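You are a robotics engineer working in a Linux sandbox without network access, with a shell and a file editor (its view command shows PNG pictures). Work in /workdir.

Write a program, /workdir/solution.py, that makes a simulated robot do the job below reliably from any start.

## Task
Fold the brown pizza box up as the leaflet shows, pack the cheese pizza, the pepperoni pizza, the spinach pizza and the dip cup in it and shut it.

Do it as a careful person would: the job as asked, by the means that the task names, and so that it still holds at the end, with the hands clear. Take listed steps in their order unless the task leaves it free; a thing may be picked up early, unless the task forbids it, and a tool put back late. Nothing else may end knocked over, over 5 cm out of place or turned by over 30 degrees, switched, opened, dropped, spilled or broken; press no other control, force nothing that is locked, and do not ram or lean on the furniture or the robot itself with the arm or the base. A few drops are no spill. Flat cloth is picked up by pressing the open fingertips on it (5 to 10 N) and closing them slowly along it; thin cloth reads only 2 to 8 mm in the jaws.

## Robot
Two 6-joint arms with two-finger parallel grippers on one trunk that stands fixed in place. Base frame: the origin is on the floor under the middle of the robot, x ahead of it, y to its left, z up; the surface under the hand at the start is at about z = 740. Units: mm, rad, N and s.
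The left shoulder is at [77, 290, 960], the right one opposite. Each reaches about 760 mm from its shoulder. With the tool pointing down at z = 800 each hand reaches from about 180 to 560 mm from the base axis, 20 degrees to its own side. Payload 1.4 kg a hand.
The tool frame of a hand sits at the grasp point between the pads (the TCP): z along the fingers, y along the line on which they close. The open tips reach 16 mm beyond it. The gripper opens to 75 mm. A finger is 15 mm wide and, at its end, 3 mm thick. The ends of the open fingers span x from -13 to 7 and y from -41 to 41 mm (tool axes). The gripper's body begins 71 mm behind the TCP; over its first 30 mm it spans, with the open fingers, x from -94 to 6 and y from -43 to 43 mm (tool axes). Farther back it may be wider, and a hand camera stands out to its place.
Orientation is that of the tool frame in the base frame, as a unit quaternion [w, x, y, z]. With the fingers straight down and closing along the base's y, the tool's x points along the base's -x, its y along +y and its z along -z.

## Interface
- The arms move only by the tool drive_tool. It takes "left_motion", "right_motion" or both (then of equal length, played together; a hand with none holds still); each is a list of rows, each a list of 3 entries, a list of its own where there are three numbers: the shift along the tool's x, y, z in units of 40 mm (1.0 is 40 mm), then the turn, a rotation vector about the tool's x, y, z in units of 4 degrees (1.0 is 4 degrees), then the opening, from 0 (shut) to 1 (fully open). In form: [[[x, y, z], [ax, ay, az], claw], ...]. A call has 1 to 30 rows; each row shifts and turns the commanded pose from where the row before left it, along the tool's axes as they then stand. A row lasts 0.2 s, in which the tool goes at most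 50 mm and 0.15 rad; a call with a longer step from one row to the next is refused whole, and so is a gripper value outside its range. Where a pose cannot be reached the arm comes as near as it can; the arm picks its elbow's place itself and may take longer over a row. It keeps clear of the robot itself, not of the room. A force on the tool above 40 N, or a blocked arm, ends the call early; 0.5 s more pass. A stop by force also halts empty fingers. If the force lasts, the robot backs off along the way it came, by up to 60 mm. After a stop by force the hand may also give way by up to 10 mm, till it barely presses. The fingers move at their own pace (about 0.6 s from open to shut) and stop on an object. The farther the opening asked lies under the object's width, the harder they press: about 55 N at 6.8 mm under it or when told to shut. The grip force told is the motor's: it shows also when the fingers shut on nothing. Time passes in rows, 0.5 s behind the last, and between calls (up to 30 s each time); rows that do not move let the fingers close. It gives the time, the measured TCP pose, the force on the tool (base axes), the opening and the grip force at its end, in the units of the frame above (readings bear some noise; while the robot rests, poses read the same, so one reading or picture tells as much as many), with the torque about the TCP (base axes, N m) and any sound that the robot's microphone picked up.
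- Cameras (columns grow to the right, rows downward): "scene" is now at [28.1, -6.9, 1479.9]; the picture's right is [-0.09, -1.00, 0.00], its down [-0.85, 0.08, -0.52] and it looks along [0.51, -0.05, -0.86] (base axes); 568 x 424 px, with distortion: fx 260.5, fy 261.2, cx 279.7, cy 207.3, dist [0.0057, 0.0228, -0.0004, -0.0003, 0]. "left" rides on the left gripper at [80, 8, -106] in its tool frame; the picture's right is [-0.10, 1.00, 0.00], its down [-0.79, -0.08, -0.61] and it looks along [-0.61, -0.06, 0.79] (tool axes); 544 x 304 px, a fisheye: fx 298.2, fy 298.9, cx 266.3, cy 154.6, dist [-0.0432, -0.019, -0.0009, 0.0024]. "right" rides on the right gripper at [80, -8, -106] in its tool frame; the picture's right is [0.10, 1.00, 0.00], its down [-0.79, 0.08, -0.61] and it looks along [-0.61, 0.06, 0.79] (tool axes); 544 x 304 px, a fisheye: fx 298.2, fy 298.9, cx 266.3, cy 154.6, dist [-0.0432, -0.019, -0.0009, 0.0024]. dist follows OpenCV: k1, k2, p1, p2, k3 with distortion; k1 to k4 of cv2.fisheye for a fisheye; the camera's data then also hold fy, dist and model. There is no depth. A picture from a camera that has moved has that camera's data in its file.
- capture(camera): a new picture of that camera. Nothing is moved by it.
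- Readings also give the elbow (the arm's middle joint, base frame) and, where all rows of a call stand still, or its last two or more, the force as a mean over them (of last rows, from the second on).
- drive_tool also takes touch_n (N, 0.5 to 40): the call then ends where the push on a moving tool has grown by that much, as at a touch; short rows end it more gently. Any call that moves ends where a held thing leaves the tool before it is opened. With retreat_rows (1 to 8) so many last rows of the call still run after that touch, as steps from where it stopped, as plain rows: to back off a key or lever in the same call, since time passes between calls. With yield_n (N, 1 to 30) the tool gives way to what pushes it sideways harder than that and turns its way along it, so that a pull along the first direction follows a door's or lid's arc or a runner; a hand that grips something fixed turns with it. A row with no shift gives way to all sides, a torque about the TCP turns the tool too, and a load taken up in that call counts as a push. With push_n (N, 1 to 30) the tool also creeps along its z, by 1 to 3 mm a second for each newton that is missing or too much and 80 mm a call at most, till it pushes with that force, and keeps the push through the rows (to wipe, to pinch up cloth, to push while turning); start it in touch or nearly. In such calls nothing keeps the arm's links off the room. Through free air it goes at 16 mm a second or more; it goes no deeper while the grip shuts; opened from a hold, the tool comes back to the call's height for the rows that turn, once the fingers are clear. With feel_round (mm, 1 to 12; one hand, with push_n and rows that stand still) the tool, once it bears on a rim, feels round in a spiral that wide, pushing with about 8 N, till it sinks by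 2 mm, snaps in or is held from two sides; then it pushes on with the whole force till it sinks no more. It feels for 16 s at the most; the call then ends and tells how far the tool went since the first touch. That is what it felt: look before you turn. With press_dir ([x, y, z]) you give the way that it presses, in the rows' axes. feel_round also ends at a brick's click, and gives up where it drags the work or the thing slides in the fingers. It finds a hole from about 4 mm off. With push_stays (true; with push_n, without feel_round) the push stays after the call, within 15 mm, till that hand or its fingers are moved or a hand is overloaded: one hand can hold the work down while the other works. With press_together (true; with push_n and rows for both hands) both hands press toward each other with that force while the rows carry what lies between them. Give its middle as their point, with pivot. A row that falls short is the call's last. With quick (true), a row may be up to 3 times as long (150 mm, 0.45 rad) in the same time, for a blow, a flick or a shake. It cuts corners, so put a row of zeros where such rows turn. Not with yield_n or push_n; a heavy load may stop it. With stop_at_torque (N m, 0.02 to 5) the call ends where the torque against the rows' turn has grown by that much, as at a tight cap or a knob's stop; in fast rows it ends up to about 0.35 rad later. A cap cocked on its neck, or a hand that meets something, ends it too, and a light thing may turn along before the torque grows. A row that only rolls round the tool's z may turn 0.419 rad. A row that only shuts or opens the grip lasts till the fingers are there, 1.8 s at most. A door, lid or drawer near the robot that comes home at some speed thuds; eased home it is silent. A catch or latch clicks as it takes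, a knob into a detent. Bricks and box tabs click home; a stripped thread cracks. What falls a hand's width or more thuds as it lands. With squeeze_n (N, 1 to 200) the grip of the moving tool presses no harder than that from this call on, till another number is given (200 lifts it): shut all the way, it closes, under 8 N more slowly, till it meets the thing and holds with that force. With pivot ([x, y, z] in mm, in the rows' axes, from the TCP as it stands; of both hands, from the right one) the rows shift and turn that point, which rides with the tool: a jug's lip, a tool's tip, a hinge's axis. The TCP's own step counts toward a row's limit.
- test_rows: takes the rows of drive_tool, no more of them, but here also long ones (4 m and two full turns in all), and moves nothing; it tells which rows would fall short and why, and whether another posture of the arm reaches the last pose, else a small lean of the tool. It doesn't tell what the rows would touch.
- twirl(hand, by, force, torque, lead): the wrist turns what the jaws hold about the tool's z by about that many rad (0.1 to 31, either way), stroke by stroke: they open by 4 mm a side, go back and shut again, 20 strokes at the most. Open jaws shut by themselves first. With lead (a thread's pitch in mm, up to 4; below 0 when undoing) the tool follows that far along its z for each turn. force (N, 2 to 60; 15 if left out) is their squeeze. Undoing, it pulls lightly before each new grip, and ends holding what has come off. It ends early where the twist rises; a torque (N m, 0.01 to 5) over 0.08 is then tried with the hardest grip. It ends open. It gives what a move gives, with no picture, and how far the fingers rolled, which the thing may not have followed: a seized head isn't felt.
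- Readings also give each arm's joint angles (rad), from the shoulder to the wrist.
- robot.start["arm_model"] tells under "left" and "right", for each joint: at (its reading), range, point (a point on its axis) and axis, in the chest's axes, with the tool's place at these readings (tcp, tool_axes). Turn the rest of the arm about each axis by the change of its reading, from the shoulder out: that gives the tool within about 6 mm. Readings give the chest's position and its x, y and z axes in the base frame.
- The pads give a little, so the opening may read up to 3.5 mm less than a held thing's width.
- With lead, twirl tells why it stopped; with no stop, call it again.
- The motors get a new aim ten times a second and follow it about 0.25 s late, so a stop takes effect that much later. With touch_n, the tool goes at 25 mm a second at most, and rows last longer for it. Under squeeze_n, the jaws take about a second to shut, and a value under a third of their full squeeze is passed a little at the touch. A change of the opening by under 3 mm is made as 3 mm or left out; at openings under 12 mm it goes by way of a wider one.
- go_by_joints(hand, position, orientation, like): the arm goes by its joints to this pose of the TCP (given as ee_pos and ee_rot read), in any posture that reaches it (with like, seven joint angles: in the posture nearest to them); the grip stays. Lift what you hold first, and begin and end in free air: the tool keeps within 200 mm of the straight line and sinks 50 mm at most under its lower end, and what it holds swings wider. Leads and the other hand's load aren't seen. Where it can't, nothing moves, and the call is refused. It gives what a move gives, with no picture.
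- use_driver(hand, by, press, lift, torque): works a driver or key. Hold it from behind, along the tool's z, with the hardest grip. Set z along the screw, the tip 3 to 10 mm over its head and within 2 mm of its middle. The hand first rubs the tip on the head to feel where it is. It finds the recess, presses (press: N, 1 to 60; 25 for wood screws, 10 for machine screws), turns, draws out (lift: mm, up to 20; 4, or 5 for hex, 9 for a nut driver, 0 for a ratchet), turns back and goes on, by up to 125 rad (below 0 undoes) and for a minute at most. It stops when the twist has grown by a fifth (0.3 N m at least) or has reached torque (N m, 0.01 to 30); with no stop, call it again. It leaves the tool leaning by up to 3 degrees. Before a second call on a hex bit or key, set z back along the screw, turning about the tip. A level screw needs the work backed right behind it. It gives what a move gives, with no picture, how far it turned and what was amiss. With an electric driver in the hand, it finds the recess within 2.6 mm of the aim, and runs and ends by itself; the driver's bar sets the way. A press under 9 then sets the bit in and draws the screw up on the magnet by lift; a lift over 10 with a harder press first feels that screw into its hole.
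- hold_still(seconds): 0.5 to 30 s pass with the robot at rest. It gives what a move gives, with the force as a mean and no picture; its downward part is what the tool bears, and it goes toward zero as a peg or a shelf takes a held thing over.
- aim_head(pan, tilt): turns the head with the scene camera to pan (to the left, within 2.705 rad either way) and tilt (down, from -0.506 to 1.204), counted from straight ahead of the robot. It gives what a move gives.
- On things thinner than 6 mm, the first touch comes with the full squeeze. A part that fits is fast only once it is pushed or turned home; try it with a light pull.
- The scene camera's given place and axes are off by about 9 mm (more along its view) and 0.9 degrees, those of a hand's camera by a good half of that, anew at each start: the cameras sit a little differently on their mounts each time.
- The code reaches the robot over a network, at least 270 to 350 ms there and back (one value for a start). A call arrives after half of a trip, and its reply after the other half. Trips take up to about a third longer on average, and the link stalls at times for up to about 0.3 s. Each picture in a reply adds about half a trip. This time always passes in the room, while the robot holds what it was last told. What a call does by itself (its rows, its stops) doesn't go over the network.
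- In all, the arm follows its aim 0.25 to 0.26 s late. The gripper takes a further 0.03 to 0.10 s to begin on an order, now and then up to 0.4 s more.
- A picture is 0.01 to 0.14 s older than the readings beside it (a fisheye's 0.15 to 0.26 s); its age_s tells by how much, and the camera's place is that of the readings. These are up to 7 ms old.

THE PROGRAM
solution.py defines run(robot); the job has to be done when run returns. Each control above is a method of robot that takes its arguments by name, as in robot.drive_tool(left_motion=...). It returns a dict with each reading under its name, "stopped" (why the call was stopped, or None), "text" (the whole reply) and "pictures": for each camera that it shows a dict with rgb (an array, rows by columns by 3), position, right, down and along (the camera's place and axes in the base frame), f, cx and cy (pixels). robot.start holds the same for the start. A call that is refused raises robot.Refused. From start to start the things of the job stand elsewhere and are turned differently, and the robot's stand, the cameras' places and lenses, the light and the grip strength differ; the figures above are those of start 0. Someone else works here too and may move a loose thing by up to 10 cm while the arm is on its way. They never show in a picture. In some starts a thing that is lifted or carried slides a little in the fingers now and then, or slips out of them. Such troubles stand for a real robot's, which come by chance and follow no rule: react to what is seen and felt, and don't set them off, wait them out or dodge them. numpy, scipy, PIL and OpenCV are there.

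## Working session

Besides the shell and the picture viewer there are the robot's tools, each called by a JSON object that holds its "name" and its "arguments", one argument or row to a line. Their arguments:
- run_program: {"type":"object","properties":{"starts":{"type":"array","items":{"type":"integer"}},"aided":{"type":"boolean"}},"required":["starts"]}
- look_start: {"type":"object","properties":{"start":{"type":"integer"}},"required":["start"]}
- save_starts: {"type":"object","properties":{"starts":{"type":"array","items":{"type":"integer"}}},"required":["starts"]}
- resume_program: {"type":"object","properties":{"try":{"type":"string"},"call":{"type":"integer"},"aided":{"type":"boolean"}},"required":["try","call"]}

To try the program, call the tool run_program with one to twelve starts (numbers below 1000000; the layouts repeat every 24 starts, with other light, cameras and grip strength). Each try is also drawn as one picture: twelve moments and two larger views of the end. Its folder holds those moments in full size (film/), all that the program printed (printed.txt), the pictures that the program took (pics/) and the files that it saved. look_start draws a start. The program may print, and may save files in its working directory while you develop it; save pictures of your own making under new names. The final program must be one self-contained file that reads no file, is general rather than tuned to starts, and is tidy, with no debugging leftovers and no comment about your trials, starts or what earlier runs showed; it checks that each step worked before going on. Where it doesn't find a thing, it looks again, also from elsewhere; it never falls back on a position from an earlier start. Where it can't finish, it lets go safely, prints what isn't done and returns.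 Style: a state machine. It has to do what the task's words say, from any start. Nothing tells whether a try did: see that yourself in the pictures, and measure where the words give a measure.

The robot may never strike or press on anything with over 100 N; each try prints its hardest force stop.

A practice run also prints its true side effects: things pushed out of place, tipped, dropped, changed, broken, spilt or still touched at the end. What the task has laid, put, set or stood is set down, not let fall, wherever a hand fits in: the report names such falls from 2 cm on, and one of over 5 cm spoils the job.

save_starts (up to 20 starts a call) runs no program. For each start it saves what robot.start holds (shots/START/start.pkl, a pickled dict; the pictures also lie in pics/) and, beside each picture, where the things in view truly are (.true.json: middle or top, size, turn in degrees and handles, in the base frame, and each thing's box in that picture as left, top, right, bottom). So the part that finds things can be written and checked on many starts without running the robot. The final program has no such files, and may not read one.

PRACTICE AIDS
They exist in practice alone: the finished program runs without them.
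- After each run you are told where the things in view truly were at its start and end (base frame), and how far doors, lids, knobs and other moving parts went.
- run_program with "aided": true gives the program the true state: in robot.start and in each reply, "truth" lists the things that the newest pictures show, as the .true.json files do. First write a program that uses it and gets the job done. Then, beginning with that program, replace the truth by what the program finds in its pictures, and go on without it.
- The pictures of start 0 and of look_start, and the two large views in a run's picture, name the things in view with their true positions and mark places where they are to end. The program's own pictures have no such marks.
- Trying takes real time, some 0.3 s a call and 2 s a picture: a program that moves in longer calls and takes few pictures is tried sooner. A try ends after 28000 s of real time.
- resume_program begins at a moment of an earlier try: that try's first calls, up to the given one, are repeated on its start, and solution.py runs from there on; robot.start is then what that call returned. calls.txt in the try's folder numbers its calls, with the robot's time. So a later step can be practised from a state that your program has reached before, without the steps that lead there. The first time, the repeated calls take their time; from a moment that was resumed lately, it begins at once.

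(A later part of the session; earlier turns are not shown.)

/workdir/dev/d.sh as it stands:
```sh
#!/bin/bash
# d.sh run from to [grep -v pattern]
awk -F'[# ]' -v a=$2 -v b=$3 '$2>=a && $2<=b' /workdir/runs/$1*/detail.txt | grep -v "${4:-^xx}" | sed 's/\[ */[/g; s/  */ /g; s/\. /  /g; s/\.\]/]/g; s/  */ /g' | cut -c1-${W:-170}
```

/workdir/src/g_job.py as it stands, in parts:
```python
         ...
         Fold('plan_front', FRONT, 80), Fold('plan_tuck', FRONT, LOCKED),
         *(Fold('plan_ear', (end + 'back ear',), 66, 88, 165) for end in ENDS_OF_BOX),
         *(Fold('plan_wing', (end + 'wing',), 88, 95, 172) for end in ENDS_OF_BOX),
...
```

```bash
cd /workdir; cat src/e_rig.py
```

```text
# ---------------------------------------------------------------- the robot

@dataclass(frozen=True)
class Aim:
    """Where a point of the tool is truly to be, how the tool is to stand, its opening, the force that the point is to exert
    and the most that the jaws may press. A springy force is one that goes with the card's stiffness."""
    point: np.ndarray
    R: np.ndarray
    grip: float = 0.
    tip: np.ndarray = field(default_factory=TIPS.copy)
    force: np.ndarray = field(default_factory=V(0, 0, 0).copy)
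    squeeze: float = 25.
    springy: bool = False

    def but(self, **changes):
        return replace(self, **changes)

    def shifted(self, by, **changes):
        return replace(self, point=self.point + by, **changes)

    def by_tip(self, tip):
        """The same pose, told by another point of the tool."""
        return replace(self, point=self.point + self.R @ (tip - self.tip), tip=tip)

    def towards(self, other, share):
        mix = lambda a, b: a + (b - a) * share
        return Aim(mix(self.point, other.point), rotmat(rotvec(other.R @ self.R.T) * share) @ self.R, mix(self.grip, other.grip),
                   mix(self.tip, other.tip), mix(self.force, other.force), other.squeeze, other.springy)


class Hand:
    """One arm with what is known of its errors: joints (6, degrees), place (3) and the camera's turn on its mount (3)."""

    def __init__(self, name, start):
        self.name = name
        self.arm = Arm(1 if name == 'left' else -1)
        self.errors = np.zeros(12)
        self.read(start)
        self.lens, (p, R) = View(start['pictures'][name]), self.arm.pose(self.q)
        self.mount = R.T @ (self.lens.p - p), R.T @ self.lens.R
        self.shift, self.cargo = np.zeros(3), None
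        self.sent, self.aim = self.q, self.now(grip=1.)

    def read(self, reply):
        if self.name + '_ee_pos' in reply:
            R = Rotation.from_quat(np.roll(reply[self.name + '_ee_rot'], -1)).as_matrix()
            self.q = self.arm.joints(V(*reply[self.name + '_ee_pos']), R)
            self.force, self.width = V(*reply[self.name + '_force']), reply[self.name + '_width']

    def revise(self, errors):
        """Takes on new errors; the aim is then where the same command truly leads."""
        q = self.joints(self.aim.point, self.aim.R, self.aim.tip)
        self.errors = errors
        p, R = self.true_pose(q)
        self.aim = self.aim.but(point=p + R @ self.aim.tip, R=R)

    def true_pose(self, q):
        p, R = self.arm.pose(q + np.radians(self.errors[:6]))
        return p + self.errors[6:9], R

    def now(self, tip=TIPS, grip=None):
        """Where the hand truly is."""
        p, R = self.true_pose(self.q)
        return Aim(p + R @ tip, R, self.aim.grip if grip is None else grip, tip)

    def joints(self, point, R, tip):
        """The readings at which the tool truly stands so."""
        return self.arm.joints(point - R @ tip - self.errors[6:9], R) - np.radians(self.errors[:6])

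    def command(self, aim):
        """The joints to ask for: beyond the aim by as much as they give way under its force."""
        q = self.joints(aim.point, aim.R, aim.tip)
        return q + aim.force @ self.arm.jacobian(q, aim.point)[:3] / 1000 / STIFFNESS

    def load(self):
        """The force that the steered point exerts, from how far the joints give way."""
        friction = V(.5, 1.5, 1.2, .14, .12, .07)
        levers = self.arm.jacobian(self.q, self.now(self.aim.tip).point)[:3].T / 1000
        return np.linalg.lstsq(levers / friction[:, None], STIFFNESS * (self.sent - self.q) / friction, rcond=None)[0]

    def balls(self, q, grip, table):
        """The balls of GUARD, where the robot takes them to be, or those of another table, where they truly are."""
        grip = self.cargo.width / 75 if self.cargo else grip
        if table is GUARD:
            return self.arm.balls(q, grip, table)
        centres, radii = self.arm.balls(q + np.radians(self.errors[:6]), grip, table)
        return centres + self.errors[6:9], radii

    def ends(self, q, grip):
        """The balls of the fingertips and of what they hold."""
        p, R = self.true_pose(q)
        return joined(self.balls(q, grip, ENDS), *[self.cargo.balls(p + R @ PADS)] if self.cargo else [])

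    def sweep(self, aims):
        """What the robot keeps clear for this hand through these aims."""
        balls = [self.balls(q, aim.grip, GUARD) for aim in aims for q in (self.command(aim), self.joints(aim.point, aim.R, aim.tip))]
        return np.array([centres for centres, _ in balls]), balls[0][1]

    def lens_at(self, aim):
        """A view, for its geometry alone, as this hand would have it at that aim."""
        self.lens.p, self.lens.R = aim.point + aim.R @ (self.mount[0] - aim.tip), aim.R @ self.mount[1]
        return self.lens

    def place_camera(self, view):
        """Sets a view of this hand where its camera truly is; gives how it depends on the errors."""
        q = self.arm.joints(*self.carrier(view))
        p, R = self.true_pose(q)
        R = R @ rotmat(np.radians(self.errors[9:]))
        view.p, view.R = p + R @ (self.mount[0] + self.shift), R @ self.mount[1]
        return self.dependence(q)

    def dependence(self, q):
        """How the camera's place (mm) and turn (degrees) depend on the errors."""
        p, R = self.true_pose(q)
        lever = R @ self.mount[0]
        by_joints = self.arm.jacobian(q, p + lever) * np.repeat([np.pi / 180, 1], 3)[:, None]
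        return np.c_[by_joints, np.eye(6, 3), np.r_[np.radians(np.cross(R.T, lever).T), R]]

    def carrier(self, view):
        """The pose that the tool read when a view was taken."""
        R = view.given[1] @ self.mount[1].T
        return view.given[0] - R @ self.mount[0], R

    def camera_shift(self, view):
        view.p, view.R = view.given
        return view.camera_shift(*self.carrier(view))


class Rig:
    """Moves the hands and takes pictures. Each picture of the box refines, in one Kalman filter, the errors of both arms (12 each),
    those of the scene camera (6) and the box's place (3)."""

    def __init__(self, robot):
        self.robot = robot
        self.hands = [Hand(name, robot.start) for name in HANDS]
        self.box, self.clicks = None, 0
        self.table_edge, self.leaflet = 200., np.full(Plan.GRID.shape[1], 600.)
        self.boards, self.feet, self.outcomes = np.zeros((0, 3)), {}, [{}]
        self.forget()

    def forget(self):
        """Starts the filter anew."""
        self.doubt = np.diag(np.r_[np.tile([.7, 1, 1.2, 2.5, 2.5, 2.5, 7, 6, 4, .4, .4, .4], 2), 9, 9, 10, .8, .8, .8, 0, 0, 0] ** 2)
        self.scene_errors = np.zeros(6)
        for hand in self.hands:
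            hand.revise(np.zeros(12))

    def other(self, hand):
        return self.hands[1 - self.hands.index(hand)]

    def note(self, reply):
        for hand in self.hands:
            hand.read(reply)
        self.clicks += str(reply.get('heard')).count('click')
        return reply

    def expect(self, names, *outcomes):
        """Notes how these creases may stand after the next step, if not as now. The last outcome is the most in the way."""
        self.outcomes = [dict(zip(names, angles)) for angles in ([self.box.angles[name] for name in names], *outcomes)]

    def assume(self):
        self.box = self.box and self.box.folded(self.outcomes[-1])

    # Motion

    def play(self, paths, still=0, **options):
        """Plays equally long lists of (joints, opening), one for each hand that moves. The robot stops where card that lay
        between the fingers leaves them; that matters only to a hand that carries."""
        if min(slack(q) for path in paths.values() for q, _ in path) < -21:
            raise Trouble('a pose is out of reach')
        rows, steps = {hand: [] for hand in paths}, []
        for index, step in enumerate(zip(*(path + path[-1:] * still for path in paths.values()))):
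            ends = [hand.arm.pose(np.array([hand.sent, q])) for hand, (q, _) in zip(paths, step)]
            n = int(max(max(norm(p[1] - p[0]) / 45, norm(rotvec(R[0].T @ R[1])) / .14) for p, R in ends)) + 1
            steps += [index] * n
            for hand, (q, grip) in zip(paths, step):
                p, R = hand.arm.pose(np.linspace(hand.sent, q, n + 1))
                rows[hand] += [[(R[k].T @ (p[k + 1] - p[k]) / 40).round(9).tolist(), (np.degrees(rotvec(R[k].T @ R[k + 1])) / 4).round(9).tolist(),
                                float(np.clip(grip, 0, 1))] for k in range(n)]
                hand.sent = q
        for first in range(0, len(steps), 30):
            reply = self.note(self.robot.drive_tool(**{hand.name + '_motion': part[first:first + 30] for hand, part in rows.items()}, **options))
            if reply['stopped'] or 'short' in reply['text']:
                for hand in paths:
                    hand.sent, hand.aim = hand.q, hand.now(grip=hand.width / 75)
                row = re.search(r'row (\d+).*held thing', reply['stopped'] or '')
                if not row or any(hand.cargo for hand in paths):
                    raise Trouble(f'a move ended early: {reply["stopped"] or re.search(".*short.*", reply["text"])[0]}')
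                say('goes on after', reply['stopped'])
                rest = {hand: path[min(steps[first + int(row[1]) - 1], len(path) - 1):] for hand, path in paths.items()}
                return self.play(rest, still, **options)

    def follow(self, plans, speed=20., still=1, **options):
        """Takes each hand along straight lines through its aims; speed is in mm a row."""
        paths, last = {hand: [] for hand in plans}, {hand: hand.aim.by_tip(aims[0].tip) for hand, aims in plans.items()}
        for step in zip(*plans.values()):
            n = int(max(max(norm(b.point - a.point) / speed, norm(rotvec(a.R.T @ b.R)) / .12, norm(b.force - a.force) / 4)
                        for a, b in zip(last.values(), step)) - 1e-6) + 1
            for hand, goal in zip(plans, step):
                aims = [last[hand].towards(goal, (k + 1) / n) for k in range(n)]
                paths[hand] += [(hand.command(aim), aim.grip) for aim in aims]
                last[hand] = goal
        self.play(paths, still, **options)
        for hand, aim in last.items():
            hand.aim = aim

    def move(self, hand, *aims, **options):
        self.follow({hand: aims}, **options)

    def wait(self, seconds):
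        self.note(self.robot.hold_still(seconds=seconds))

    def obstacles(self, *boxes):
        """Balls all over the box, as it stands or in each of these states, the boards and the things to be packed."""
        things = [thing.balls(foot + Z * thing.height / 2) for thing, foot in self.feet.items()]
        return joined((self.boards + Z * BOARD / 3, BOARD * 2 / 3), *things, *(box.balls for box in boxes or [self.box] if box))

    def before_leaflet(self, points):
        return np.interp(points[..., 1], Plan.GRID[0, :, 1], self.leaflet) - points[..., 0]

    def clearance(self, hand, q, grip, obstacles, least_slack=1):
        """The least gap of the hand, but for its fingertips, to the robot's body, the table, the leaflet and the obstacles."""
        centres, radii = hull = hand.balls(q, grip, HULL)
        height = centres[..., 2] - TABLE
        leaflet = np.maximum(self.before_leaflet(centres) + .2 * height, height - 300)
        gaps = np.minimum(body_gap(hand.arm.balls(q, grip, GUARD[:19])) - 8, (np.minimum(height, leaflet) - radii).min(-1))
        return np.where(slack(q) > least_slack, np.minimum(gaps, gap(hull, obstacles)), -999)

    def rise(self, hand, aim, height, drift):
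        """Joints on the way from an aim up to that height of the fingertips, and at last aside by the drift.
        The hand draws in where reach ends, and leans where the wrist's range does."""
        climb = max(height - aim.by_tip(TIPS).point[2], 0)
        inward, way, drawn = unit((hand.arm.base - aim.point) * [1, 1, 0]), [], 0
        for share in np.linspace(0, 1, int((climb + norm(drift)) / 20) + 2):
            point = aim.point + share * climb * Z + share ** 2 * drift
            while not (q := hand.joints(point + drawn * inward, aim.R, aim.tip))[2] > LOWEST[2] and drawn < 120:
                drawn += 2
            way.append(np.clip(q, LOWEST + .05 * share, HIGHEST - .05 * share))
        return np.array(way)

    def route(self, hand, goal):
        """The joints of a way through free air to the goal, the index at which the opening changes, and its least gap.
        It tries plain ways first, the lowest first, and then any."""
        other, side, best = self.other(hand), hand.arm.side, (None, 0, -np.inf)
        beside, obstacles, chance = other.balls(other.sent, other.aim.grip, GUARD), self.obstacles(), np.random.default_rng(0)

        def room(way, grip):
            return np.min([self.clearance(hand, way, grip, obstacles, -3), gap(hand.ends(way, grip), obstacles) - 2,
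                           gap(hand.balls(way, grip, GUARD), beside) - 14], 0)

        def room_from_end(way, grip):
            gaps = room(way, grip)
            return (gaps + 5 + max(3 - gaps[0], 0) * np.maximum(1 - np.arange(len(way)) / 4, 0)).min()

        plain = sorted(itertools.product((50, 70, 90, 115, 160, 220, 270), (0, .15, .3, .5)), key=lambda way: way[0] + 400 * way[1])
        for k in range(len(plain) + 250):
            if k < len(plain):
                heights, swing, drifts = plain[k][:1] * 2, plain[k][1], np.zeros((2, 3))
            else:
                heights, swing, drifts = 40 + 240 * chance.random(2) ** 2, chance.random() / 2, chance.normal(0, 60, (2, 3)) * [1, 1, 0]
            up, down = (self.rise(hand, aim, TABLE + height, drift) for aim, height, drift in zip((hand.aim, goal), heights, drifts))
            ends = [q + np.eye(6)[0] * side * np.clip(.8 - side * q[0], 0, swing) for q in (up[-1], down[-1])]
            across = np.r_[np.linspace(up[-1], ends[0], 5), np.linspace(*ends, 24)[1:-1], np.linspace(ends[1], down[-1], 5)]
            if not np.isfinite(across).all():
                continue
            least = min(room(across, goal.grip).min(), hand.ends(across, goal.grip)[0][..., 2].min() - TABLE - 30)
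            if least > best[2] + 1:
                least = min(least, room_from_end(up, hand.aim.grip), room_from_end(down, goal.grip))
            if least > best[2] + 1:
                best = np.r_[up, across[1:-1], down[::-1]], len(up), least
            if best[2] > (7 if k < len(plain) else 3):
                break
        return best

    def travel(self, hand, goal, **options):
        """Goes up, across and down to the goal, gently at both ends."""
        way, turn, least = self.route(hand, goal)
        if least < -3:
            raise Trouble(f'no free way for the {hand.name} hand')
        p, R = hand.arm.pose(way)
        lengths = np.maximum(norm(np.diff(p, axis=0)) / 40, norm(rotvec(R[1:] @ R[:-1].transpose(0, 2, 1))) / .13)
        marks = np.r_[0, np.cumsum(lengths + 1e-6)]
        n = int(marks[-1]) + 4
        steps = np.minimum(np.minimum(np.arange(1, n + 1) / 2, np.arange(n, 0, -1) / 4), 1)
        path = [(V(*(np.interp(at, marks, joint) for joint in way.T)), hand.aim.grip if at < marks[turn - 1] - 1e-3 else goal.grip)
                for at in np.cumsum(steps) / steps.sum() * marks[-1]]
        self.play({hand: path}, still=2, **options)
        hand.aim = goal

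    def park(self, hand, afresh=False):
        """Takes a hand out to its side; afresh also makes the robot's command and this one agree again."""
        goal = Aim(V(300, 550 * hand.arm.side, 940), frame(-Z, -X), 1.)
        if norm(hand.aim.point - goal.point) > 25:
            self.travel(hand, goal)
        if afresh:
            hand.sent = hand.command(goal)
            p, R = hand.arm.pose(hand.sent)
            self.note(self.robot.go_by_joints(hand=hand.name, position=p.tolist(), orientation=np.roll(Rotation.from_matrix(R).as_quat(), 1).tolist()))

    def withdraw(self):
        """Ends whatever the hands were doing: they let go, draw back along their fingers and park."""
        self.assume()
        for hand in sorted(self.hands, key=lambda hand: -hand.aim.force[2]):
            free = hand.now(grip=max(hand.aim.grip, min(hand.width / 75 + .2, 1)))
            ways = [free.shifted(way * 35) for way in (-free.R[:, 2], Z, 0 * Z)]
            hand.cargo = None
            for _ in range(3):
                try:
                    self.move(hand, free, free, next(aim for aim in ways if not slack(hand.command(aim)) < -5), speed=8)
                    self.park(hand, afresh=True)
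                    break
                except (Trouble, self.robot.Refused):
                    free = hand.now()
                    ways = [free.shifted(Z * up) for up in (70, 30, 0)]

    # Pictures

    def view(self, hand=None):
        """A new picture from a hand, or from the scene camera, with how its place depends on the filter's state."""
        name = hand.name if hand else 'scene'
        view = View(self.note(self.robot.capture(camera=name))['pictures'][name])
        view.depends = np.zeros((6, len(self.doubt)))
        if hand:
            first = 12 * self.hands.index(hand)
            view.given = view.p, view.R
            view.depends[:, first:first + 12] = hand.place_camera(view)
        else:
            view.p, view.R = view.p + self.scene_errors[:3], rotmat(np.radians(self.scene_errors[3:])) @ view.R
            view.depends[:, 24:30] = np.eye(6)
        view.noise = np.diag(np.repeat([1.2, .3] if hand else [3, .3], 3) ** 2)
        return view

    def unsettle(self, mm, degrees):
        """Notes that the box may have moved by about so much."""
        self.doubt[30:, 30:] += np.diag(V(mm, mm, degrees) ** 2)

    def fit(self, view, skip=(), least=.6):
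        """Refines the state by a view of the box, but for the panels to skip. Tells whether the box is there as thought."""
        H = view.depends.copy()
        H[:3, 30:] = -np.c_[X, Y, np.radians(np.cross(Z, view.p - self.box.centre))]
        H[5, 32] = -1
        expected, box, place = H @ self.doubt @ H.T + view.noise, self.box, (view.p, view.R)
        far = 2.5 * view.f[0] * (np.sqrt(expected[0, 0] + expected[1, 1]) / (view.p[2] - TABLE) + np.radians(np.sqrt(expected[5, 5])) / 2)
        share, move, left = view.register(box, expected, skip, [r for r in (48, 32, 20, 12, 7, 4, 3) if r <= max(far, 7)])
        view.share = share
        if share < least:
            view.p, view.R = place
            return False
        self.correct(H, expected, move, left)
        turn = rot(Z, self.box.yaw - box.yaw)
        view.p, view.R = self.box.centre + turn @ (view.p - box.centre), turn @ view.R
        return True

    def felt(self, hand, height):
        """Refines the state by a touch of the steered point at a known height."""
        point, H, first = hand.now(hand.aim.tip).point, np.zeros((1, len(self.doubt))), 12 * self.hands.index(hand)
        H[0, first:first + 9] = *np.radians(hand.arm.jacobian(hand.q, point)[2]), *Z
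        if abs(height - point[2]) < 6:
            self.correct(H, H @ self.doubt @ H.T + 1, V(height - point[2]), 0)

    def correct(self, H, expected, found, left):
        gain = self.doubt @ H.T @ np.linalg.inv(expected)
        change = gain @ found
        self.doubt = self.doubt - gain @ (expected - left) @ gain.T
        for hand, part in zip(self.hands, (change[:12], change[12:24])):
            hand.revise(hand.errors + part)
        self.scene_errors = self.scene_errors + change[24:30]
        self.box = self.box.moved(*(self.box.centre[:2] + change[30:32]), self.box.yaw + change[32])
```

```bash
cd /workdir; cat dev/hook.py | cut -c1-220; grep -n "tuck\|make_fold" runs/073_start20/detail.txt | head -40
```

```text
# ---- development only
import pickle, base64, sys, traceback
np.set_printoptions(precision=1, suppress=True, linewidth=200)
TRUE = {}
def true_name(n, side):
    n = n[16:].replace('lid wing', 'wing').replace('lid flap', 'flap')
    for a, b in (('left ', 'near '), ('right ', 'far '))  if side > 0 else (('left ', 'far '), ('right ', 'near ')):
        if n.startswith(a): return b + n[len(a):]
    return n
class Spy:
    def __init__(s, robot, n): s.r = robot; s.start = robot.start; s.n = n; s.Refused = robot.Refused; s.last = robot.start; s.take(robot.start); s.log = open('detail.txt', 'a')
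    def take(s, r):
        for t in r.get('truth', []): TRUE[t['name']] = dict(t, call=s.n)
    def __getattr__(s, name):
        def call(**kw):
            r = getattr(s.r, name)(**kw); s.n += 1; s.take(r); s.last = r; s.clock = r.get('clock', getattr(s, '_c', 0)); s._c = s.clock
            for l in r.get('text', '').split('\n'):
                if 'leant' in l or l.startswith('heard'): print(f'#{s.n}', l)
            return r
        if name.startswith('_'): raise AttributeError(name)
        return call
def true_angles(job, fresh=True):
    return {true_name(n, job.rig.box.lid_side): t['now'] for n, t in TRUE.items() if 'now' in t and (not fresh or t['call'] == job.rig.robot.n)}
def true_pose(job):
    t = TRUE['brown pizza box']; return V(*t['centre'][:2], t['yaw'] if job.rig.box.lid_side > 0 else t['yaw'] % 360 - 180)
JOB = None
def log(*a): print(f'#{JOB.rig.robot.n}', *a, file=JOB.rig.robot.log, flush=True)
def say(*a):
    log(*a)
    if a[0] not in QUIET: print(*a)
QUIET = ('stroke', 'over', 'press', 'beside', 'tuck', 'down', 'rub', 'free', 'seen', 'goes on after', 'whereabouts', 'place', 'team', 'disc', 'slope', 'width', 'transfer', 'moved px', '')
def tell(hand, tag=''):
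    b = JOB.rig.box; now = hand.now(hand.aim.tip)
    say(tag, hand.name[0], 'tip', (now.point - b.centre) @ b.axes, 'off', (now.point - hand.aim.point) @ b.axes, 'load', hand.load() @ b.axes, 'F', hand.force, 'w', hand.width)
def show(tag=''):
    if not TRUE: return
    new = {k: round(v) for k, v in true_angles(JOB).items() if abs(v - SHOWN.get(k, 0)) > 1.5}; SHOWN.update(new)
    say(tag, 'TRUE', true_pose(JOB), TRUE['brown pizza box']['tilt'], new)
SHOWN = {}
def peek(hand, tag, level=1):
    if TRUE and PEEK > level: JOB.rig.view(hand); show(tag)
def truly(thing): return V(*TRUE[thing.name]['centre']) - Z * thing.height / 2 if thing.name in TRUE else ''
def vdump(v): return dict(p=v.p, R=v.R, rgb=v.rgb, f=v.f, c=v.c, dist=v.dist, fisheye=v.fisheye, share=v.share)
def measured(job, free, view, close, guesses):
    rig = job.rig; since = rig.robot.n - 4; got = dict(rig.box.angles); views = [view, close]
    if not TRUE: return say('got', *(round(got[n]) for n in free))
    truth = lambda: {true_name(n, rig.box.lid_side): t['now'] for n, t in TRUE.items() if 'now' in t and t['call'] >= since}
    if CHEAT: rig.box = rig.box.folded({n: a for n, a in truth().items() if n in free})
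    if EXTRA:
        for hand in rig.hands: rig.park(hand)
        views.append(rig.look_from(*rig.vantage(job.fold.creases, True))); rig.fit(views[-1], skip=free)
    T = truth(); say('got', *(f'{round(got[n])}/{round(T.get(n, -99))}' for n in free)); show('')
    pickle.dump(dict(views=[vdump(v) for v in views], free=free, creases=job.fold.creases, outcomes=rig.outcomes, true=T, stale=true_angles(job, False), got=got, edge=rig.table_edge, leaflet=rig.leaflet,
                     box=(*rig.box.centre[:2], rig.box.yaw, rig.box.lid_side, got), seen=(*guesses[0].centre[:2], guesses[0].yaw, guesses[0].lid_side, guesses[0].angles)), open(f'insp{rig.robot.n:04d}.pkl', 'wb'))
    if CHEAT: rig.box = rig.box.folded({n: a for n, a in T.items() if n in free})
_view = Rig.view
def view_hook(self, hand=None):
    v = _view(self, hand)
    if JOB.rig.box is not None:
        pickle.dump(dict(p=v.p, R=v.R, depends=v.depends, noise=v.noise, doubt=self.doubt, box=dict(centre=self.box.centre, yaw=self.box.yaw, lid_side=self.box.lid_side, angles=self.box.angles), true=true_angles(JOB, Fal
                         pose=true_pose(JOB) if TRUE else None, rgb=v.rgb, f=v.f, c=v.c, dist=v.dist, fisheye=v.fisheye), open(f'view{self.robot.n:04d}.pkl', 'wb'))
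    return v
Rig.view = view_hook
_fit = Rig.fit
def fit_hook(self, view, *a, **k):
    ok = _fit(self, view, *a, **k); b = self.box
    log('fit', 'hand' if view.fisheye else 'scene', f'{view.share:.2f}', V(*b.centre[:2], b.yaw), 'err', V(*b.centre[:2], b.yaw) - true_pose(JOB) if 'brown pizza box' in TRUE else '')
    return ok
Rig.fit = fit_hook
_follow = Rig.follow
def follow_hook(self, plans, *a, **k):
    try: _follow(self, plans, *a, **k)
    finally:
        who = sys._getframe(1); who = who.f_back if who.f_code.co_name in ('move', 'work') else who
        for hand in plans:
            b = self.box; now = hand.now(hand.aim.tip)
            print(f'#{self.robot.n}', who.f_code.co_name, hand.name[0], 'aim', (hand.aim.point - b.centre) @ b.axes, 'off', (now.point - hand.aim.point) @ b.axes, 'f', hand.aim.force @ b.axes, 'load', hand.load() @ b.axe
Rig.follow = follow_hook
def thing_named(n): return next(t for t in THINGS if t.name == n)
class Pk(pickle.Pickler):
    def reducer_override(s, o):
        if isinstance(o, View): return object.__new__, (View,), dict(f=o.f, c=o.c, dist=o.dist, fisheye=o.fisheye, rgb=o.rgb[..., :0].copy(), hidden=o.hidden.astype(np.uint8))
        return (thing_named, (o.name,)) if isinstance(o, Thing) else NotImplemented
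    def persistent_id(s, o): return ('cls', 'thing_named') if o is thing_named else 'robot' if isinstance(o, Spy) else ('cls', o.__name__) if isinstance(o, type) and globals().get(o.__name__) is o and o.__name__ != 'Rota
def run(robot):
    global JOB
    import io
    if RESUME:
        class Un(pickle.Unpickler):
            def persistent_load(s, k): return spy if k == 'robot' else globals()[k[1]]
        spy = Spy(robot, RESUME[0]); JOB, state, old = Un(io.BytesIO(__import__('zlib').decompress(base64.b64decode(RESUME[1])))).load(); TRUE.update({k: v for k, v in old.items() if k not in TRUE}); state = FIRST or sta
    else:
        spy = Spy(robot, 0); JOB = Job(spy); state = 'survey'
    count = 0
    while state and state != LAST and (count := count + 1) <= MOST:
        try: state = JOB.step(state)
        except Exception: traceback.print_exc(limit=-3, file=sys.stdout); return
        if state not in ('inspect', 'choose'): Pk(open(f'ck{spy.n:04d}.pkl', 'wb')).dump((JOB, state, TRUE)); log(f'== {state if state != "make_fold" else JOB.fold.plan[5:]} t={spy.clock:.0f}'); print(f'[{spy.n} {state i
295:#279 == tuck t=718
```

```bash
cd /workdir; W=200 dev/d.sh 073_start20 279 312 'bend\|fit\|whereab\|press\|land'; echo ----; W=200 dev/d.sh 073_start4 260 290 'bend\|fit\|whereab\|press\|land'
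```

```text
#279 got 55/56 42/36 0/2
#279 TRUE [385 52 0] 0 {'near side': 78, 'inner wall': 2, 'far front ear': 90, 'near front ear': 88, 'wall top': 36, 'front wall': 56, 'far side': 78}
#279 == tuck t=718
#279 team 2.0 left [-0 -135.5 82.3] [0.25, -0.0, -0.97] holder [-0 160 3] [0.34, 0.34, -0.87]
#289 stroke TRUE [385 53 0] 0 {}
#291 stroke TRUE [385 53 0] 0 {'inner wall': 8, 'far front ear': 107, 'near front ear': 106, 'wall top': 57, 'front wall': 93}
#293 stroke TRUE [385 53 0] 0 {'inner wall': 38, 'far front ear': 109, 'near front ear': 109, 'wall top': 60, 'front wall': 91}
#295 stroke TRUE [385 53 0] 0 {'near side': 90, 'inner wall': 50, 'far front ear': 92, 'near front ear': 92, 'wall top': 98}
#297 stroke TRUE [385 53 0] 0 {'inner wall': 111, 'far front ear': 90, 'near front ear': 90, 'wall top': 69}
#299 stroke TRUE [385 53 0] 0 {'inner wall': 104, 'wall top': 76}
#301 stroke TRUE [385 53 0] 0 {'inner wall': 102, 'wall top': 78}
#303 stroke TRUE [385 53 0] 0 {}
#304 over TRUE [385 53 0] 0 {}
#308 let_up r aim [-0 160 32.4] off [-0.9 -0.1 -1.6] f [0 0 0] load [-1.8 1.7 6.3] F [2.9 -0.5 -3.4] w 60.1 
#310 place [395 84 740] 0 34 222.0 616.0 {'chee': [575.0, 292.0, 752.0], 'pepp': [592.0, -423.0, 752.0], 'spin': [670.0, 318.0, 752.0], 'dip ': [502.0, -462.0, 752.0]}
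#312 look_from l aim [-72.7 -104 96.8] off [-1.5 -1.7 1.7] f [0 0 0] load [4.8 3.7 -13.7] F [3.8 1.4 -0.5] w 74.7 
----
#260 got 57/58 36/35 5/2
#260 TRUE [385 -96 0] 0 {'near front ear': 90, 'near side': 75, 'front wall': 58, 'wall top': 35, 'inner wall': 2, 'far front ear': 90, 'far side': 75}
#260 == tuck t=656
#260 team 1.7 right [-0 -133.5 83.3] [0.25, 0.0, -0.97] holder [-20 120 3] [0.34, -0.34, -0.87]
#269 stroke TRUE [385 -96 0] 0 {}
#271 stroke TRUE [386 -96 0] 0 {'near front ear': 114, 'near side': 78, 'front wall': 94, 'wall top': 58, 'inner wall': 8, 'far front ear': 114, 'far side': 78}
#273 withdraw l aim [-34.9 134.1 33.2] off [0.4 1.1 -3.8] f [0 0 0] load [-4.4 3.3 13.1] F [3.1 -2.5 -3.5] w 74.8 
#276 withdraw r aim [-13.2 -84.6 93.2] off [-2 -1.5 -8.6] f [0 0 0] load [-1.1 3.5 19.8] F [0.3 -0.9 -2.1] w 67.3 
#279 place [395 -84 740] 0 172 274.0 652.0 {'chee': [465.0, 380.0, 752.0], 'pepp': [585.0, -478.0, 752.0], 'spin': [540.0, 445.0, 752.0], 'dip ': [489.0, -447.0, 752.0]}
#281 look_from r aim [-71 -121.8 150.2] off [-3.2 -0.6 -1 ] f [0 0 0] load [1.1 0.4 -1.1] F [0.2 -0.9 -0.1] w 75.0 
#285 look_from r aim [-67.1 -101.9 151.8] off [-3.1 0 -0.7] f [0 0 0] load [1.4 0.2 -0.5] F [3 0.5 1 ] w 75.0 
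#286 got 60/58 41/35 3/11
#286 TRUE [378 -52 -2] 0 {'near front ear': 90, 'near side': 82, 'front wall': 58, 'wall top': 35, 'inner wall': 11, 'far front ear': 90, 'far side': 82}
#286 == shift t=723
```

```bash
cd /workdir; W=200 dev/d.sh 073_start20 286 306 'fit\|whereab\|press\|land\|work r'; echo ----; W=200 dev/d.sh 073_start4 266 273 'fit\|whereab\|press\|land\|work l'; echo; W=200 dev/d.sh 073_start0 284 306 'fit\|whereab\|press\|land'; grep -n "Trouble\|make_fold:" runs/073_start*/printed.txt | cut -c1-200 | head -30
```

```text
#288 bend l aim [0 -135.5 82.3] off [-0.2 -0.4 4.6] f [0 0 0] load [2.1 2.2 -13.3] F [0.2 -0.1 1.8] w 53.9 
#288 bend r aim [-0 160 2.4] off [-5.7 3.7 -2.6] f [0 0 -20] load [0.3 -0.5 -20.4] F [-1.2 4 22 ] w 59.8 
#289 stroke TRUE [385 53 0] 0 {}
#290 bend l aim [0 -58.1 60.4] off [-3.9 -5.3 2.7] f [-0 1 -4.9] load [1.5 3.8 -14.8] F [-1.4 -3 5.7] w 53.9 
#290 bend r aim [-0 160 2.4] off [-5.5 3.1 -2.4] f [0 -0.6 -20 ] load [0.3 -0.9 -20 ] F [-0.7 4.8 21 ] w 59.8 
#291 stroke TRUE [385 53 0] 0 {'inner wall': 8, 'far front ear': 107, 'near front ear': 106, 'wall top': 57, 'front wall': 93}
#292 bend l aim [0 -60.3 33.5] off [-5.3 -3.8 12.1] f [-0 1 -8] load [3.7 0.9 -31.7] F [-2.8 -2.3 28.7] w 51.5 
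#292 bend r aim [-0 160 2.4] off [-5.3 3.2 -2.4] f [0 -0.6 -20 ] load [0.4 -1 -20.2] F [0.1 2.8 20.1] w 59.8 
#293 stroke TRUE [385 53 0] 0 {'inner wall': 38, 'far front ear': 109, 'near front ear': 109, 'wall top': 60, 'front wall': 91}
#294 bend l aim [0 -74.3 19.4] off [-3.1 4.9 2.2] f [-0 4 -13] load [1.4 1.7 -16.8] F [-1.7 -2.4 9.9] w 31.9 
#294 bend r aim [-0 160 2.4] off [-5.4 2.3 -1.7] f [0 -2.4 -20 ] load [0.9 -2.9 -22 ] F [-0.8 5.4 18.6] w 59.5 
#295 stroke TRUE [385 53 0] 0 {'near side': 90, 'inner wall': 50, 'far front ear': 92, 'near front ear': 92, 'wall top': 98}
#296 bend l aim [1.9 -96 26.5] off [-4 4.3 1.4] f [-0 5 -12] load [1.3 3.4 -11.2] F [2.8 -2.5 12 ] w 13.0 
#296 bend r aim [-0 160 2.4] off [-5.4 2.3 -1.7] f [0 -3 -20] load [0.4 -3 -21 ] F [0.9 4.9 19.6] w 59.5 
#297 stroke TRUE [385 53 0] 0 {'inner wall': 111, 'far front ear': 90, 'near front ear': 90, 'wall top': 69}
#298 bend l aim [1.9 -100 27.5] off [-4.8 7.4 -1.1] f [-0 3 -18] load [1.4 3 -10.4] F [-1.2 -7.9 17.8] w 16.4 
#298 bend r aim [-0 160 2.4] off [-5.5 2.5 -1.9] f [0 -1.8 -20 ] load [0.8 -2.1 -21 ] F [0.5 6.6 18.9] w 59.5 
#299 stroke TRUE [385 53 0] 0 {'inner wall': 104, 'wall top': 76}
#300 bend l aim [1.9 -100 27.5] off [-4.3 6.9 -1.1] f [-0 3 -18] load [1.5 1.8 -14.2] F [-2 -3.9 14.9] w 17.4 
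#300 bend r aim [-0 160 2.4] off [-5.5 2.5 -1.9] f [0 -1.8 -20 ] load [0.8 -2.1 -21 ] F [-0.3 5.6 19.1] w 59.5 
#301 stroke TRUE [385 53 0] 0 {'inner wall': 102, 'wall top': 78}
#302 bend l aim [1.9 -100 27.5] off [-4.2 6.7 -1.2] f [-0 3 -18] load [1.3 2.4 -12.5] F [1.2 -0.9 13.7] w 18.0 click, click
#302 bend r aim [-0 160 2.4] off [-5.5 2.4 -1.9] f [0 -1.8 -20 ] load [0.8 -2.1 -20.8] F [-0.7 5.6 20 ] w 59.5 click, click
#303 stroke TRUE [385 53 0] 0 {}
#304 over TRUE [385 53 0] 0 {}
#306 bend l aim [-7.4 -83.3 60.4] off [0.5 -1.9 0.3] f [0 0 0] load [-0.5 3.6 7.2] F [0.7 0.6 -2.9] w 37.5 
#306 bend r aim [-0 160 2.4] off [-6 3.6 -2.3] f [0 0 -20] load [0.9 -0.7 -21.5] F [-1.5 3.7 19 ] w 59.8 
----
#268 bend r aim [-0 -133.5 83.3] off [-3.4 0.7 2.6] f [0 0 0] load [1.4 0.8 -6.7] F [-0.1 -1.2 2.2] w 54.1 
#268 bend l aim [-19.9 119.9 3.3] off [-6.3 3.8 -3.2] f [0 0 -20] load [-0.3 0.9 -17.7] F [-0.4 2.5 21.3] w 59.8 
#269 stroke TRUE [385 -96 0] 0 {}
#270 bend r aim [-0 -58.1 60.4] off [-8.3 -6.4 0.4] f [-0 0.7 -5 ] load [1.6 3.2 -9.8] F [-5.2 -4.4 5.1] w 53.7 
#270 bend l aim [-19.9 119.9 3.3] off [-6.3 3.7 -3.2] f [0 -0.4 -20 ] load [-0.1 0.4 -17.8] F [-1.4 2.3 20.2] w 59.8 
#271 stroke TRUE [386 -96 0] 0 {'near front ear': 114, 'near side': 78, 'front wall': 94, 'wall top': 58, 'inner wall': 8, 'far front ear': 114, 'far side': 78}
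#272 bend r aim [-5 -93 61.6] off [0 0 0] f [0 0 0] load [0 0 0] F [0.5 0.5 15.4] w 52.2 
#272 bend l aim [-23.3 121.8 2.6] off [0 0 0] f [0 0 0] load [0 0 0] F [-1.3 3 9.4] w 59.8 
#273 withdraw l aim [-34.9 134.1 33.2] off [0.4 1.1 -3.8] f [0 0 0] load [-4.4 3.3 13.1] F [3.1 -2.5 -3.5] w 74.8 

#290 bend r aim [0 -136.2 81.8] off [-1.6 1.3 2 ] f [0 0 0] load [1.5 0.5 -5.1] F [-1.2 -0.6 2.5] w 53.6 
#290 bend l aim [-0 120 1] off [-1.2 3.7 -1.5] f [0 0 -20] load [-1.6 -0.7 -22.2] F [2.1 -0.7 19.7] w 60.0 
#291 stroke TRUE [393 -89 1] 0 {}
#292 bend r aim [0 -58.2 60.4] off [-5.2 -6.9 1.4] f [-0 1.2 -4.8] load [1.8 4.8 -12.5] F [-3 -5.5 9.7] w 53.2 
#292 bend l aim [-0 120 1] off [-0.9 3.7 -1.7] f [0 -0.7 -20 ] load [-1.4 -1.5 -21.7] F [0.5 -0.8 19.4] w 60.0 
#293 stroke TRUE [393 -89 1] 0 {'near side': 81, 'near front ear': 99, 'front wall': 92, 'wall top': 48, 'inner wall': 24, 'far side': 81, 'far front ear': 99}
#294 bend r aim [0 -60.3 33.5] off [-4.9 3 -0.1] f [-0 1 -8] load [0.9 -0.5 -8.9] F [-3.9 -3.1 3.8] w 52.4 
#294 bend l aim [-0 120 1] off [-1.2 3.7 -1.8] f [0 -0.6 -20 ] load [-1.3 -1.2 -21.2] F [2.7 -0 21 ] w 60.0 
#295 stroke TRUE [393 -89 1] 0 {'near side': 86, 'near front ear': 94, 'wall top': 59, 'inner wall': 64, 'far side': 86, 'far front ear': 94}
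#296 goes on after stopped in row 8 (right hand): the held thing left the tool; the commanded pose is now the measured one
#297 bend r aim [0 -74.3 19.4] off [-4.8 3.8 -2.2] f [-0 4 -13] load [0.7 2.3 -11.1] F [1.3 -2.2 9.4] w 32.0 
#297 bend l aim [-0 120 1] off [-1.4 2.9 -2.1] f [0 -2.4 -20 ] load [0.2 -2.7 -17.9] F [1.3 3.4 21 ] w 60.0 
#298 stroke TRUE [393 -89 1] 0 {'near front ear': 92, 'wall top': 66, 'inner wall': 89, 'far front ear': 92}
#299 bend r aim [2 -96 26.5] off [-4.9 2.8 -2.7] f [-0 5 -12] load [0.5 4.3 -6.7] F [0.7 -3.6 11.8] w 14.4 
#299 bend l aim [-0 120 1] off [-1.6 3.1 -2.2] f [0 -3 -20] load [-0.1 -3 -17.5] F [4.4 1.1 22.2] w 60.0 
#300 stroke TRUE [393 -89 1] 0 {'near side': 88, 'near front ear': 90, 'inner wall': 113, 'far side': 88, 'far front ear': 90}
#301 bend r aim [2 -100 27.5] off [-5.9 6.3 -4.8] f [-0 3 -18] load [1 4 -5.8] F [2.6 -10.2 15.8] w 18.0 
#301 bend l aim [-0 120 1] off [-1.3 3.2 -2.1] f [0 -1.8 -20 ] load [-0.1 -1.8 -17.3] F [2.2 2.1 21.9] w 60.0 
#302 stroke TRUE [393 -89 1] 0 {'wall top': 72, 'inner wall': 108}
#303 bend r aim [2 -100 27.5] off [-5.6 5.4 -4.8] f [-0 3 -18] load [0.9 2.5 -11.3] F [-0.6 -5.8 13.9] w 19.2 
#303 bend l aim [-0 120 1] off [-1.3 3.1 -2.1] f [0 -1.8 -20 ] load [-0 -1.8 -17.1] F [2 1.9 21.8] w 60.0 
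#304 stroke TRUE [393 -89 1] 0 {}
#305 bend r aim [2 -100 27.5] off [-5.5 5.1 -4.8] f [-0 3 -18] load [1.1 2.5 -11.9] F [-2.3 -4 12.4] w 19.6 
#305 bend l aim [-0 120 1] off [-1.3 3.1 -2.1] f [0 -1.8 -20 ] load [-0 -1.8 -17.1] F [1.9 1.6 22 ] w 60.0 
#306 stroke TRUE [393 -89 1] 0 {}
runs/073_start0/printed.txt:7:[320 tuck] make_fold: the finger has slipped off the card
runs/073_start0/printed.txt:9:[355 tuck] make_fold: the finger has slipped off the card
runs/073_start14/printed.txt:6:[256 tuck] make_fold: a move ended early: stopped in row 3 (right hand): the force on the tool passed its limit at 41 N (the readings are from after the stop); the comma
runs/073_start2/printed.txt:6:[292 tuck] make_fold: a move ended early: stopped in row 8 (right hand): the force on the tool passed its limit at 40 N (the readings are from after the stop); the comman
runs/073_start2/printed.txt:8:[319 shift] [339 tuck] make_fold: the finger has slipped off the card
runs/073_start2/printed.txt:10:[372 tuck] make_fold: the finger has slipped off the card
runs/073_start20/printed.txt:11:[425 wing] make_fold: the finger has slipped off the card
runs/073_start21/printed.txt:6:[265 tuck] make_fold: a move ended early: stopped in row 7 (left hand): the force on the tool passed its limit at 42 N (the readings are from after the stop); the comman
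runs/073_start21/printed.txt:9:[332 tuck] make_fold: the finger has slipped off the card
runs/073_start4/printed.txt:6:[260 tuck] make_fold: a move ended early: stopped in row 8 (right hand): the force on the tool passed its limit at 43 N (the readings are from after the stop); the comman
runs/073_start4/printed.txt:9:[342 tuck] make_fold: the finger has slipped off the card
runs/073_start5/printed.txt:7:[298 tuck] make_fold: the finger has slipped off the card
runs/073_start5/printed.txt:9:[333 tuck] make_fold: the finger has slipped off the card
runs/073_start9/printed.txt:6:[288 tuck] make_fold: the box is not where it was
runs/073_start9/printed.txt:8:[309 tuck] make_fold: the box is not where it was
runs/073_start9/printed.txt:10:[330 tuck] make_fold: the box is not where it was
```

```bash
cd /workdir; for s in 4 0; do echo start $s; grep "TRUE\|==" runs/073_start$s/detail.txt | grep -v "{}" | awk -F'[# ]' '$2<=280' | sed "s/TRUE \[[^]]*\] [0-9]* //; s/'//g; s/front ear/fe/g; s/back ear/be/g; s/ side/ s/g; s/near/n/g; s/far/f/g" | tr '\n' ' ' | sed 's/#[0-9]* ==/\n==/g; s/#[0-9]* stroke//g' | cut -c1-700; echo; done
```

```text
start 4

== calibrate t=10 
== shift t=102 
== s t=148  {f s: 7}  {f s: 34}  {f s: 74}  {f s: 100}  {f s: 112}  {f s: 134}  {f fe: -5, f s: 137, f be: -4} #115  {f fe: -1, f s: 82, f be: -1} 
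== s t=259  {n s: 36}  {n s: 79}  {n s: 97}  {n s: 103}  {n s: 122}  {n fe: -5, n s: 137, n be: -5} #155  {n fe: -1, n s: 82, n be: -1} 
== ear t=366  {f fe: 148, f s: 70} #183  {f fe: 89} 
== ear t=452  {n fe: 151, n s: 68} #213  {n fe: 90} 
== front t=539  {front wall: 10, wall top: 9}  {front wall: 39, wall top: 20, inner wall: 9}  {n fe: 127, front wall: 101, wall top: 31, inner wall: 12, f fe: 132}  {n fe: 143, n s: 72, front wall: 103, wall top: 54, f fe: 143, f s: 72} #260  {n fe: 90, n s: 75, front wall: 58, wall top: 35, inner wall: 2, f fe: 90, f s: 75} 
== tuck t=656  {n fe: 114, n s: 78, front wall: 94, wall top: 58, inner wall: 8, f fe: 114, f s: 78} 

start 0

== calibrate t=12 
== shift t=99 
== shift t=147 
== s t=190  {f s: 8}  {f s: 36}  {f s: 67}  {f s: 93}  {f s: 98}  {f s: 120}  {f be: -3, f s: 136, f fe: -3} #134  {f be: -1, f s: 81, f fe: -1} 
== s t=300  {n s: 34}  {n s: 78}  {n s: 106}  {n s: 121}  {n s: 134}  {n be: -17, n s: 143, n fe: -17} #172  {n be: -11, n s: 86, n fe: -11} 
== ear t=403  {f s: 72, f fe: 148} #201  {f fe: 89} 
== ear t=487  {n s: 74, n fe: 148} #232  {n fe: 88} 
== front t=575  {front wall: 7, wall top: 10}  {front wall: 35, wall top: 24, inner wall: 10}  {n fe: 119, front wall: 97, wall top: 36, f fe: 117}  {n fe: 128, wall top: 54, inner wall: 14, f s: 75, f fe: 129} #266 over {n s: 76} #279  {n s: 79, n fe: 88, front wall: 55, wall top: 37, inner wall: 2, f s: 79, f fe: 89} 
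== tuck t=686 
```

```bash
cd /workdir; W=150 dev/d.sh 073_start4 98 108 'fit\|whereab\|press\|land\|160 \|-28 *\]'; echo; W=150 dev/d.sh 073_start0 155 165 'fit\|whereab\|press\|land\|-28 *\]'; grep -h "rest\|side" runs/048_start4/printed.txt | head -8 | cut -c1-200
```

```text
#98 bend r aim [70.9 -60 26 ] off [-3.9 0.4 -0.9] f [-3.8 0 -4.5] load [-2.8 -0.4 -3.4] F [6 1.7 2.7] w 33.8 
#98 bend l aim [-35.1 -59.9 3.2] off [-5.3 5.2 -7.5] f [2.3 -0 -28 ] load [3 0.6 -26.8] F [-2.6 -0 24 ] w 0.0 
#99 stroke TRUE [385 -95 0] 0 {'far side': 134}
#100 bend r aim [63.8 -60 17.9] off [3.3 0.6 2.9] f [-2.1 0 -6.1] load [-2.5 0.2 -10.5] F [2.5 -0.1 10.8] w 33.8 
#100 bend l aim [-35.1 -59.9 3.2] off [-5.6 5.1 -7.6] f [1.3 -0 -28 ] load [2.4 0.2 -26.7] F [-2.3 0.7 24.5] w 0.0 
#101 stroke TRUE [385 -95 0] 0 {'far front ear': -5, 'far side': 137, 'far back ear': -4}
#102 over TRUE [385 -95 0] 0 {}
#104 bend r aim [111 -60 60.8] off [-0.2 -1.1 -1 ] f [0 0 0] load [-0.4 0.2 2.3] F [-1.1 0.1 -3.5] w 58.7 
#104 bend l aim [-35.1 -59.9 3.2] off [-6.2 4.8 -7.8] f [0 0 -28] load [1.2 0.6 -26.8] F [-0.9 1.9 24.7] w 0.0 
#106 let_up l aim [-35.1 -59.9 33.2] off [-1.2 0.5 -2.9] f [0 0 0] load [0.9 -0.1 -1 ] F [2.5 -6.4 -2.7] w 0.0 
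#108 place [380 -84 740] 15 21 274.0 652.0 {'chee': [465.0, 377.0, 752.0], 'pepp': [585.0, -478.0, 752.0], 'spin': [540.0, 442.0, 752.0], 'dip ': [492

#155 bend r aim [-70.9 60 26.7] off [5.9 2.3 2.8] f [3.7 0.8 -4.4] load [2.7 1.1 -8.8] F [-5 -3.7 6.6] w 33.6 
#155 bend l aim [20 80 2.9] off [-2.9 4.8 -5.7] f [-2.2 -0.5 -28 ] load [-3 -0.6 -26.7] F [2.9 0.7 24.4] w 0.0 
#156 stroke TRUE [392 -87 1] 0 {'near side': 134}
#157 bend r aim [-63.8 60 18.6] off [2.3 1.6 5.6] f [2.1 0.5 -6 ] load [3.2 2.2 -19.3] F [-3.8 -1.9 15.1] w 33.6 
#157 bend l aim [20 80 2.9] off [-1.9 4.5 -5.3] f [-1.3 -0.3 -28 ] load [-2.4 -0.3 -26.9] F [2.9 1 24.1] w 0.0 
#158 stroke TRUE [392 -87 1] 0 {'near back ear': -17, 'near side': 143, 'near front ear': -17}
#159 over TRUE [392 -87 1] 0 {}
#161 bend r aim [-111 60 60.8] off [0.2 0.3 -1 ] f [0 0 0] load [-0.8 -1 3.8] F [0.2 -0.5 -3.7] w 58.8 
#161 bend l aim [20 80 2.9] off [-1.7 4.6 -5.3] f [0 0 -28] load [-1.1 -0.3 -27.3] F [2.8 -0.4 23.3] w 0.0 
#163 let_up l aim [20 80 32.9] off [-0.5 1.6 -3.4] f [0 0 0] load [-1.6 0.6 -0 ] F [4.7 -2.3 -1.6] w 0.0 
#165 place [395 -84 740] 0 5 282.0 644.0 {'chee': [432.0, 380.0, 752.0], 'pepp': [510.0, -382.0, 752.0], 'spin': [530.0, 370.0, 752.0], 'dip ': [415.0
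#269 stroke TRUE [399. -90.   2.] 0 {'inner wall': 5, 'wall top': 68, 'front wall': 91, 'near front ear': 92, 'far front ear': 92, 'near side': 88}
#271 stroke TRUE [399. -90.   2.] 0 {'inner wall': 14, 'wall top': 97, 'near side': 90, 'far side': 90}
#288 rest TRUE [399. -90.   2.] 0 {'inner wall': 99}
#292 rest TRUE [399. -90.   2.] 0 {}
#308 rest TRUE [399. -90.   2.] 0 {}
#313 rest TRUE [399. -90.   2.] 0 {}
```

```bash
cd /workdir; grep -n -A32 "def tuck" /tmp/src_old/*.py | cut -d- -f3- | cut -c1-190 | head -90; sed -n '/^#26[0-9]/,/^#290/p' runs/048_start4/printed.txt | cut -c1-170 | head -40
```

```text
/tmp/src_old/f_hands.py:115:    def tuck(self, sign, lean):
        """Strokes by which one finger curls the inner wall over and down, while the other comes to bear on the front wall's top.
        The jaws shut aslant, which lifts the inner wall, so that its tabs slide over the floor and do not jam."""
        corner = self.at(90, self.width + .5, 1.5)

        def aim(wall, curl, behind=1.5):
            point, force = self.touch(wall, curl, 33, behind)
            R = rot(np.cross(Z, self.out), -np.interp(curl, (80, 130), (0, 17))) @ rot(self.out, lean) @ plumb(np.cross(self.out, Z) * sign)
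            grip = (54 if curl <= 90 else (point - corner) @ R[:, 1] * sign + np.interp(curl, (115, 145), (14, 0))) / 75
            tip = V(4, (37.5 * grip + np.interp(wall + curl, (150, 180), (3, 0))) * sign, 16)
            force = force if curl < 100 else -np.interp(curl, (120, 145), (1, 4)) * self.out - np.interp(curl, (125, 145), (8, 13)) * Z
            return Aim(point, R, grip, tip, force)

        way = [(a, np.interp(a, (self.rest, 90), (self.curl, max(self.curl, 78)))) for a in np.linspace(self.rest, 90, 9)]
        last = aim(90, 155).by_tip(TIPS).but(force=-4 * self.out - 6 * Z, squeeze=45)
        shut = last.shifted(7 * sign * -last.R[:, 1], grip=0., force=-5 * self.out - 12 * Z)
        seated = shut.shifted(4 * self.out + Z, R=rot(np.cross(self.out, Z), 10) @ shut.R, force=-3 * self.out - 18 * Z)
        away = seated.but(grip=.5, force=0 * Z)
        return [[aim(*way[0], 14).but(force=0 * Z)], [aim(*pair) for pair in way], [aim(90, c) for c in range(int(way[-1][1]) + 6, 121, 6)],
                [aim(90, c) for c in range(125, 156, 5)], [last, last.towards(shut, .5)] + [shut] * 8, [seated] * 4,
                [seated.but(squeeze=13)] * 6, [seated.but(squeeze=8)] * 6, [away] * 3 + [away.shifted(-38 * away.R[:, 2])]]


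class Lid(Crease):
    """The back wall and the lid, which rise together, and the flap at their end. The slope is the sum of the first two creases."""
    LENGTH, FLAP = 183.3, 39.3

    def __init__(self, box):
        super().__init__(box, 'back wall', V(0, 144.4, 0))
        self.slope, self.flap = self.rest + box.angles['lid'], box.angles['flap']
        self.hinge = np.cross(self.out, Z)

    def touch(self, wall, slope, radius, behind=0.):
#267 stroke TRUE [399. -90.   2.] 0 {'wall top': 47, 'front wall': 52, 'near front ear': 90, 'far front ear': 86, 'near back ear': -13, 'far back ear': -15}
#269 stroke TRUE [399. -90.   2.] 0 {'inner wall': 5, 'wall top': 68, 'front wall': 91, 'near front ear': 92, 'far front ear': 92, 'near side': 88}
#271 stroke TRUE [399. -90.   2.] 0 {'inner wall': 14, 'wall top': 97, 'near side': 90, 'far side': 90}
#273 stroke TRUE [399. -90.   2.] 0 {'inner wall': 49}
#275 stroke TRUE [399. -90.   2.] 0 {'inner wall': 91, 'wall top': 76}
#276 heard: click, click
#277 stroke TRUE [399. -90.   2.] 0 {'inner wall': 101, 'wall top': 80, 'near front ear': 90, 'far front ear': 90}
#279 stroke TRUE [399. -90.   2.] 0 {}
#281 stroke TRUE [399. -90.   2.] 0 {}
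#288 rest TRUE [399. -90.   2.] 0 {'inner wall': 99}
#292 rest TRUE [399. -90.   2.] 0 {}
#294 clicks 2
#294 == next seat t=760.0
#304 pressed TRUE [399. -90.   2.] 0 {}
#308 rest TRUE [399. -90.   2.] 0 {}
#313 rest TRUE [399. -90.   2.] 0 {}
#315 == next back_ears t=807.8
```

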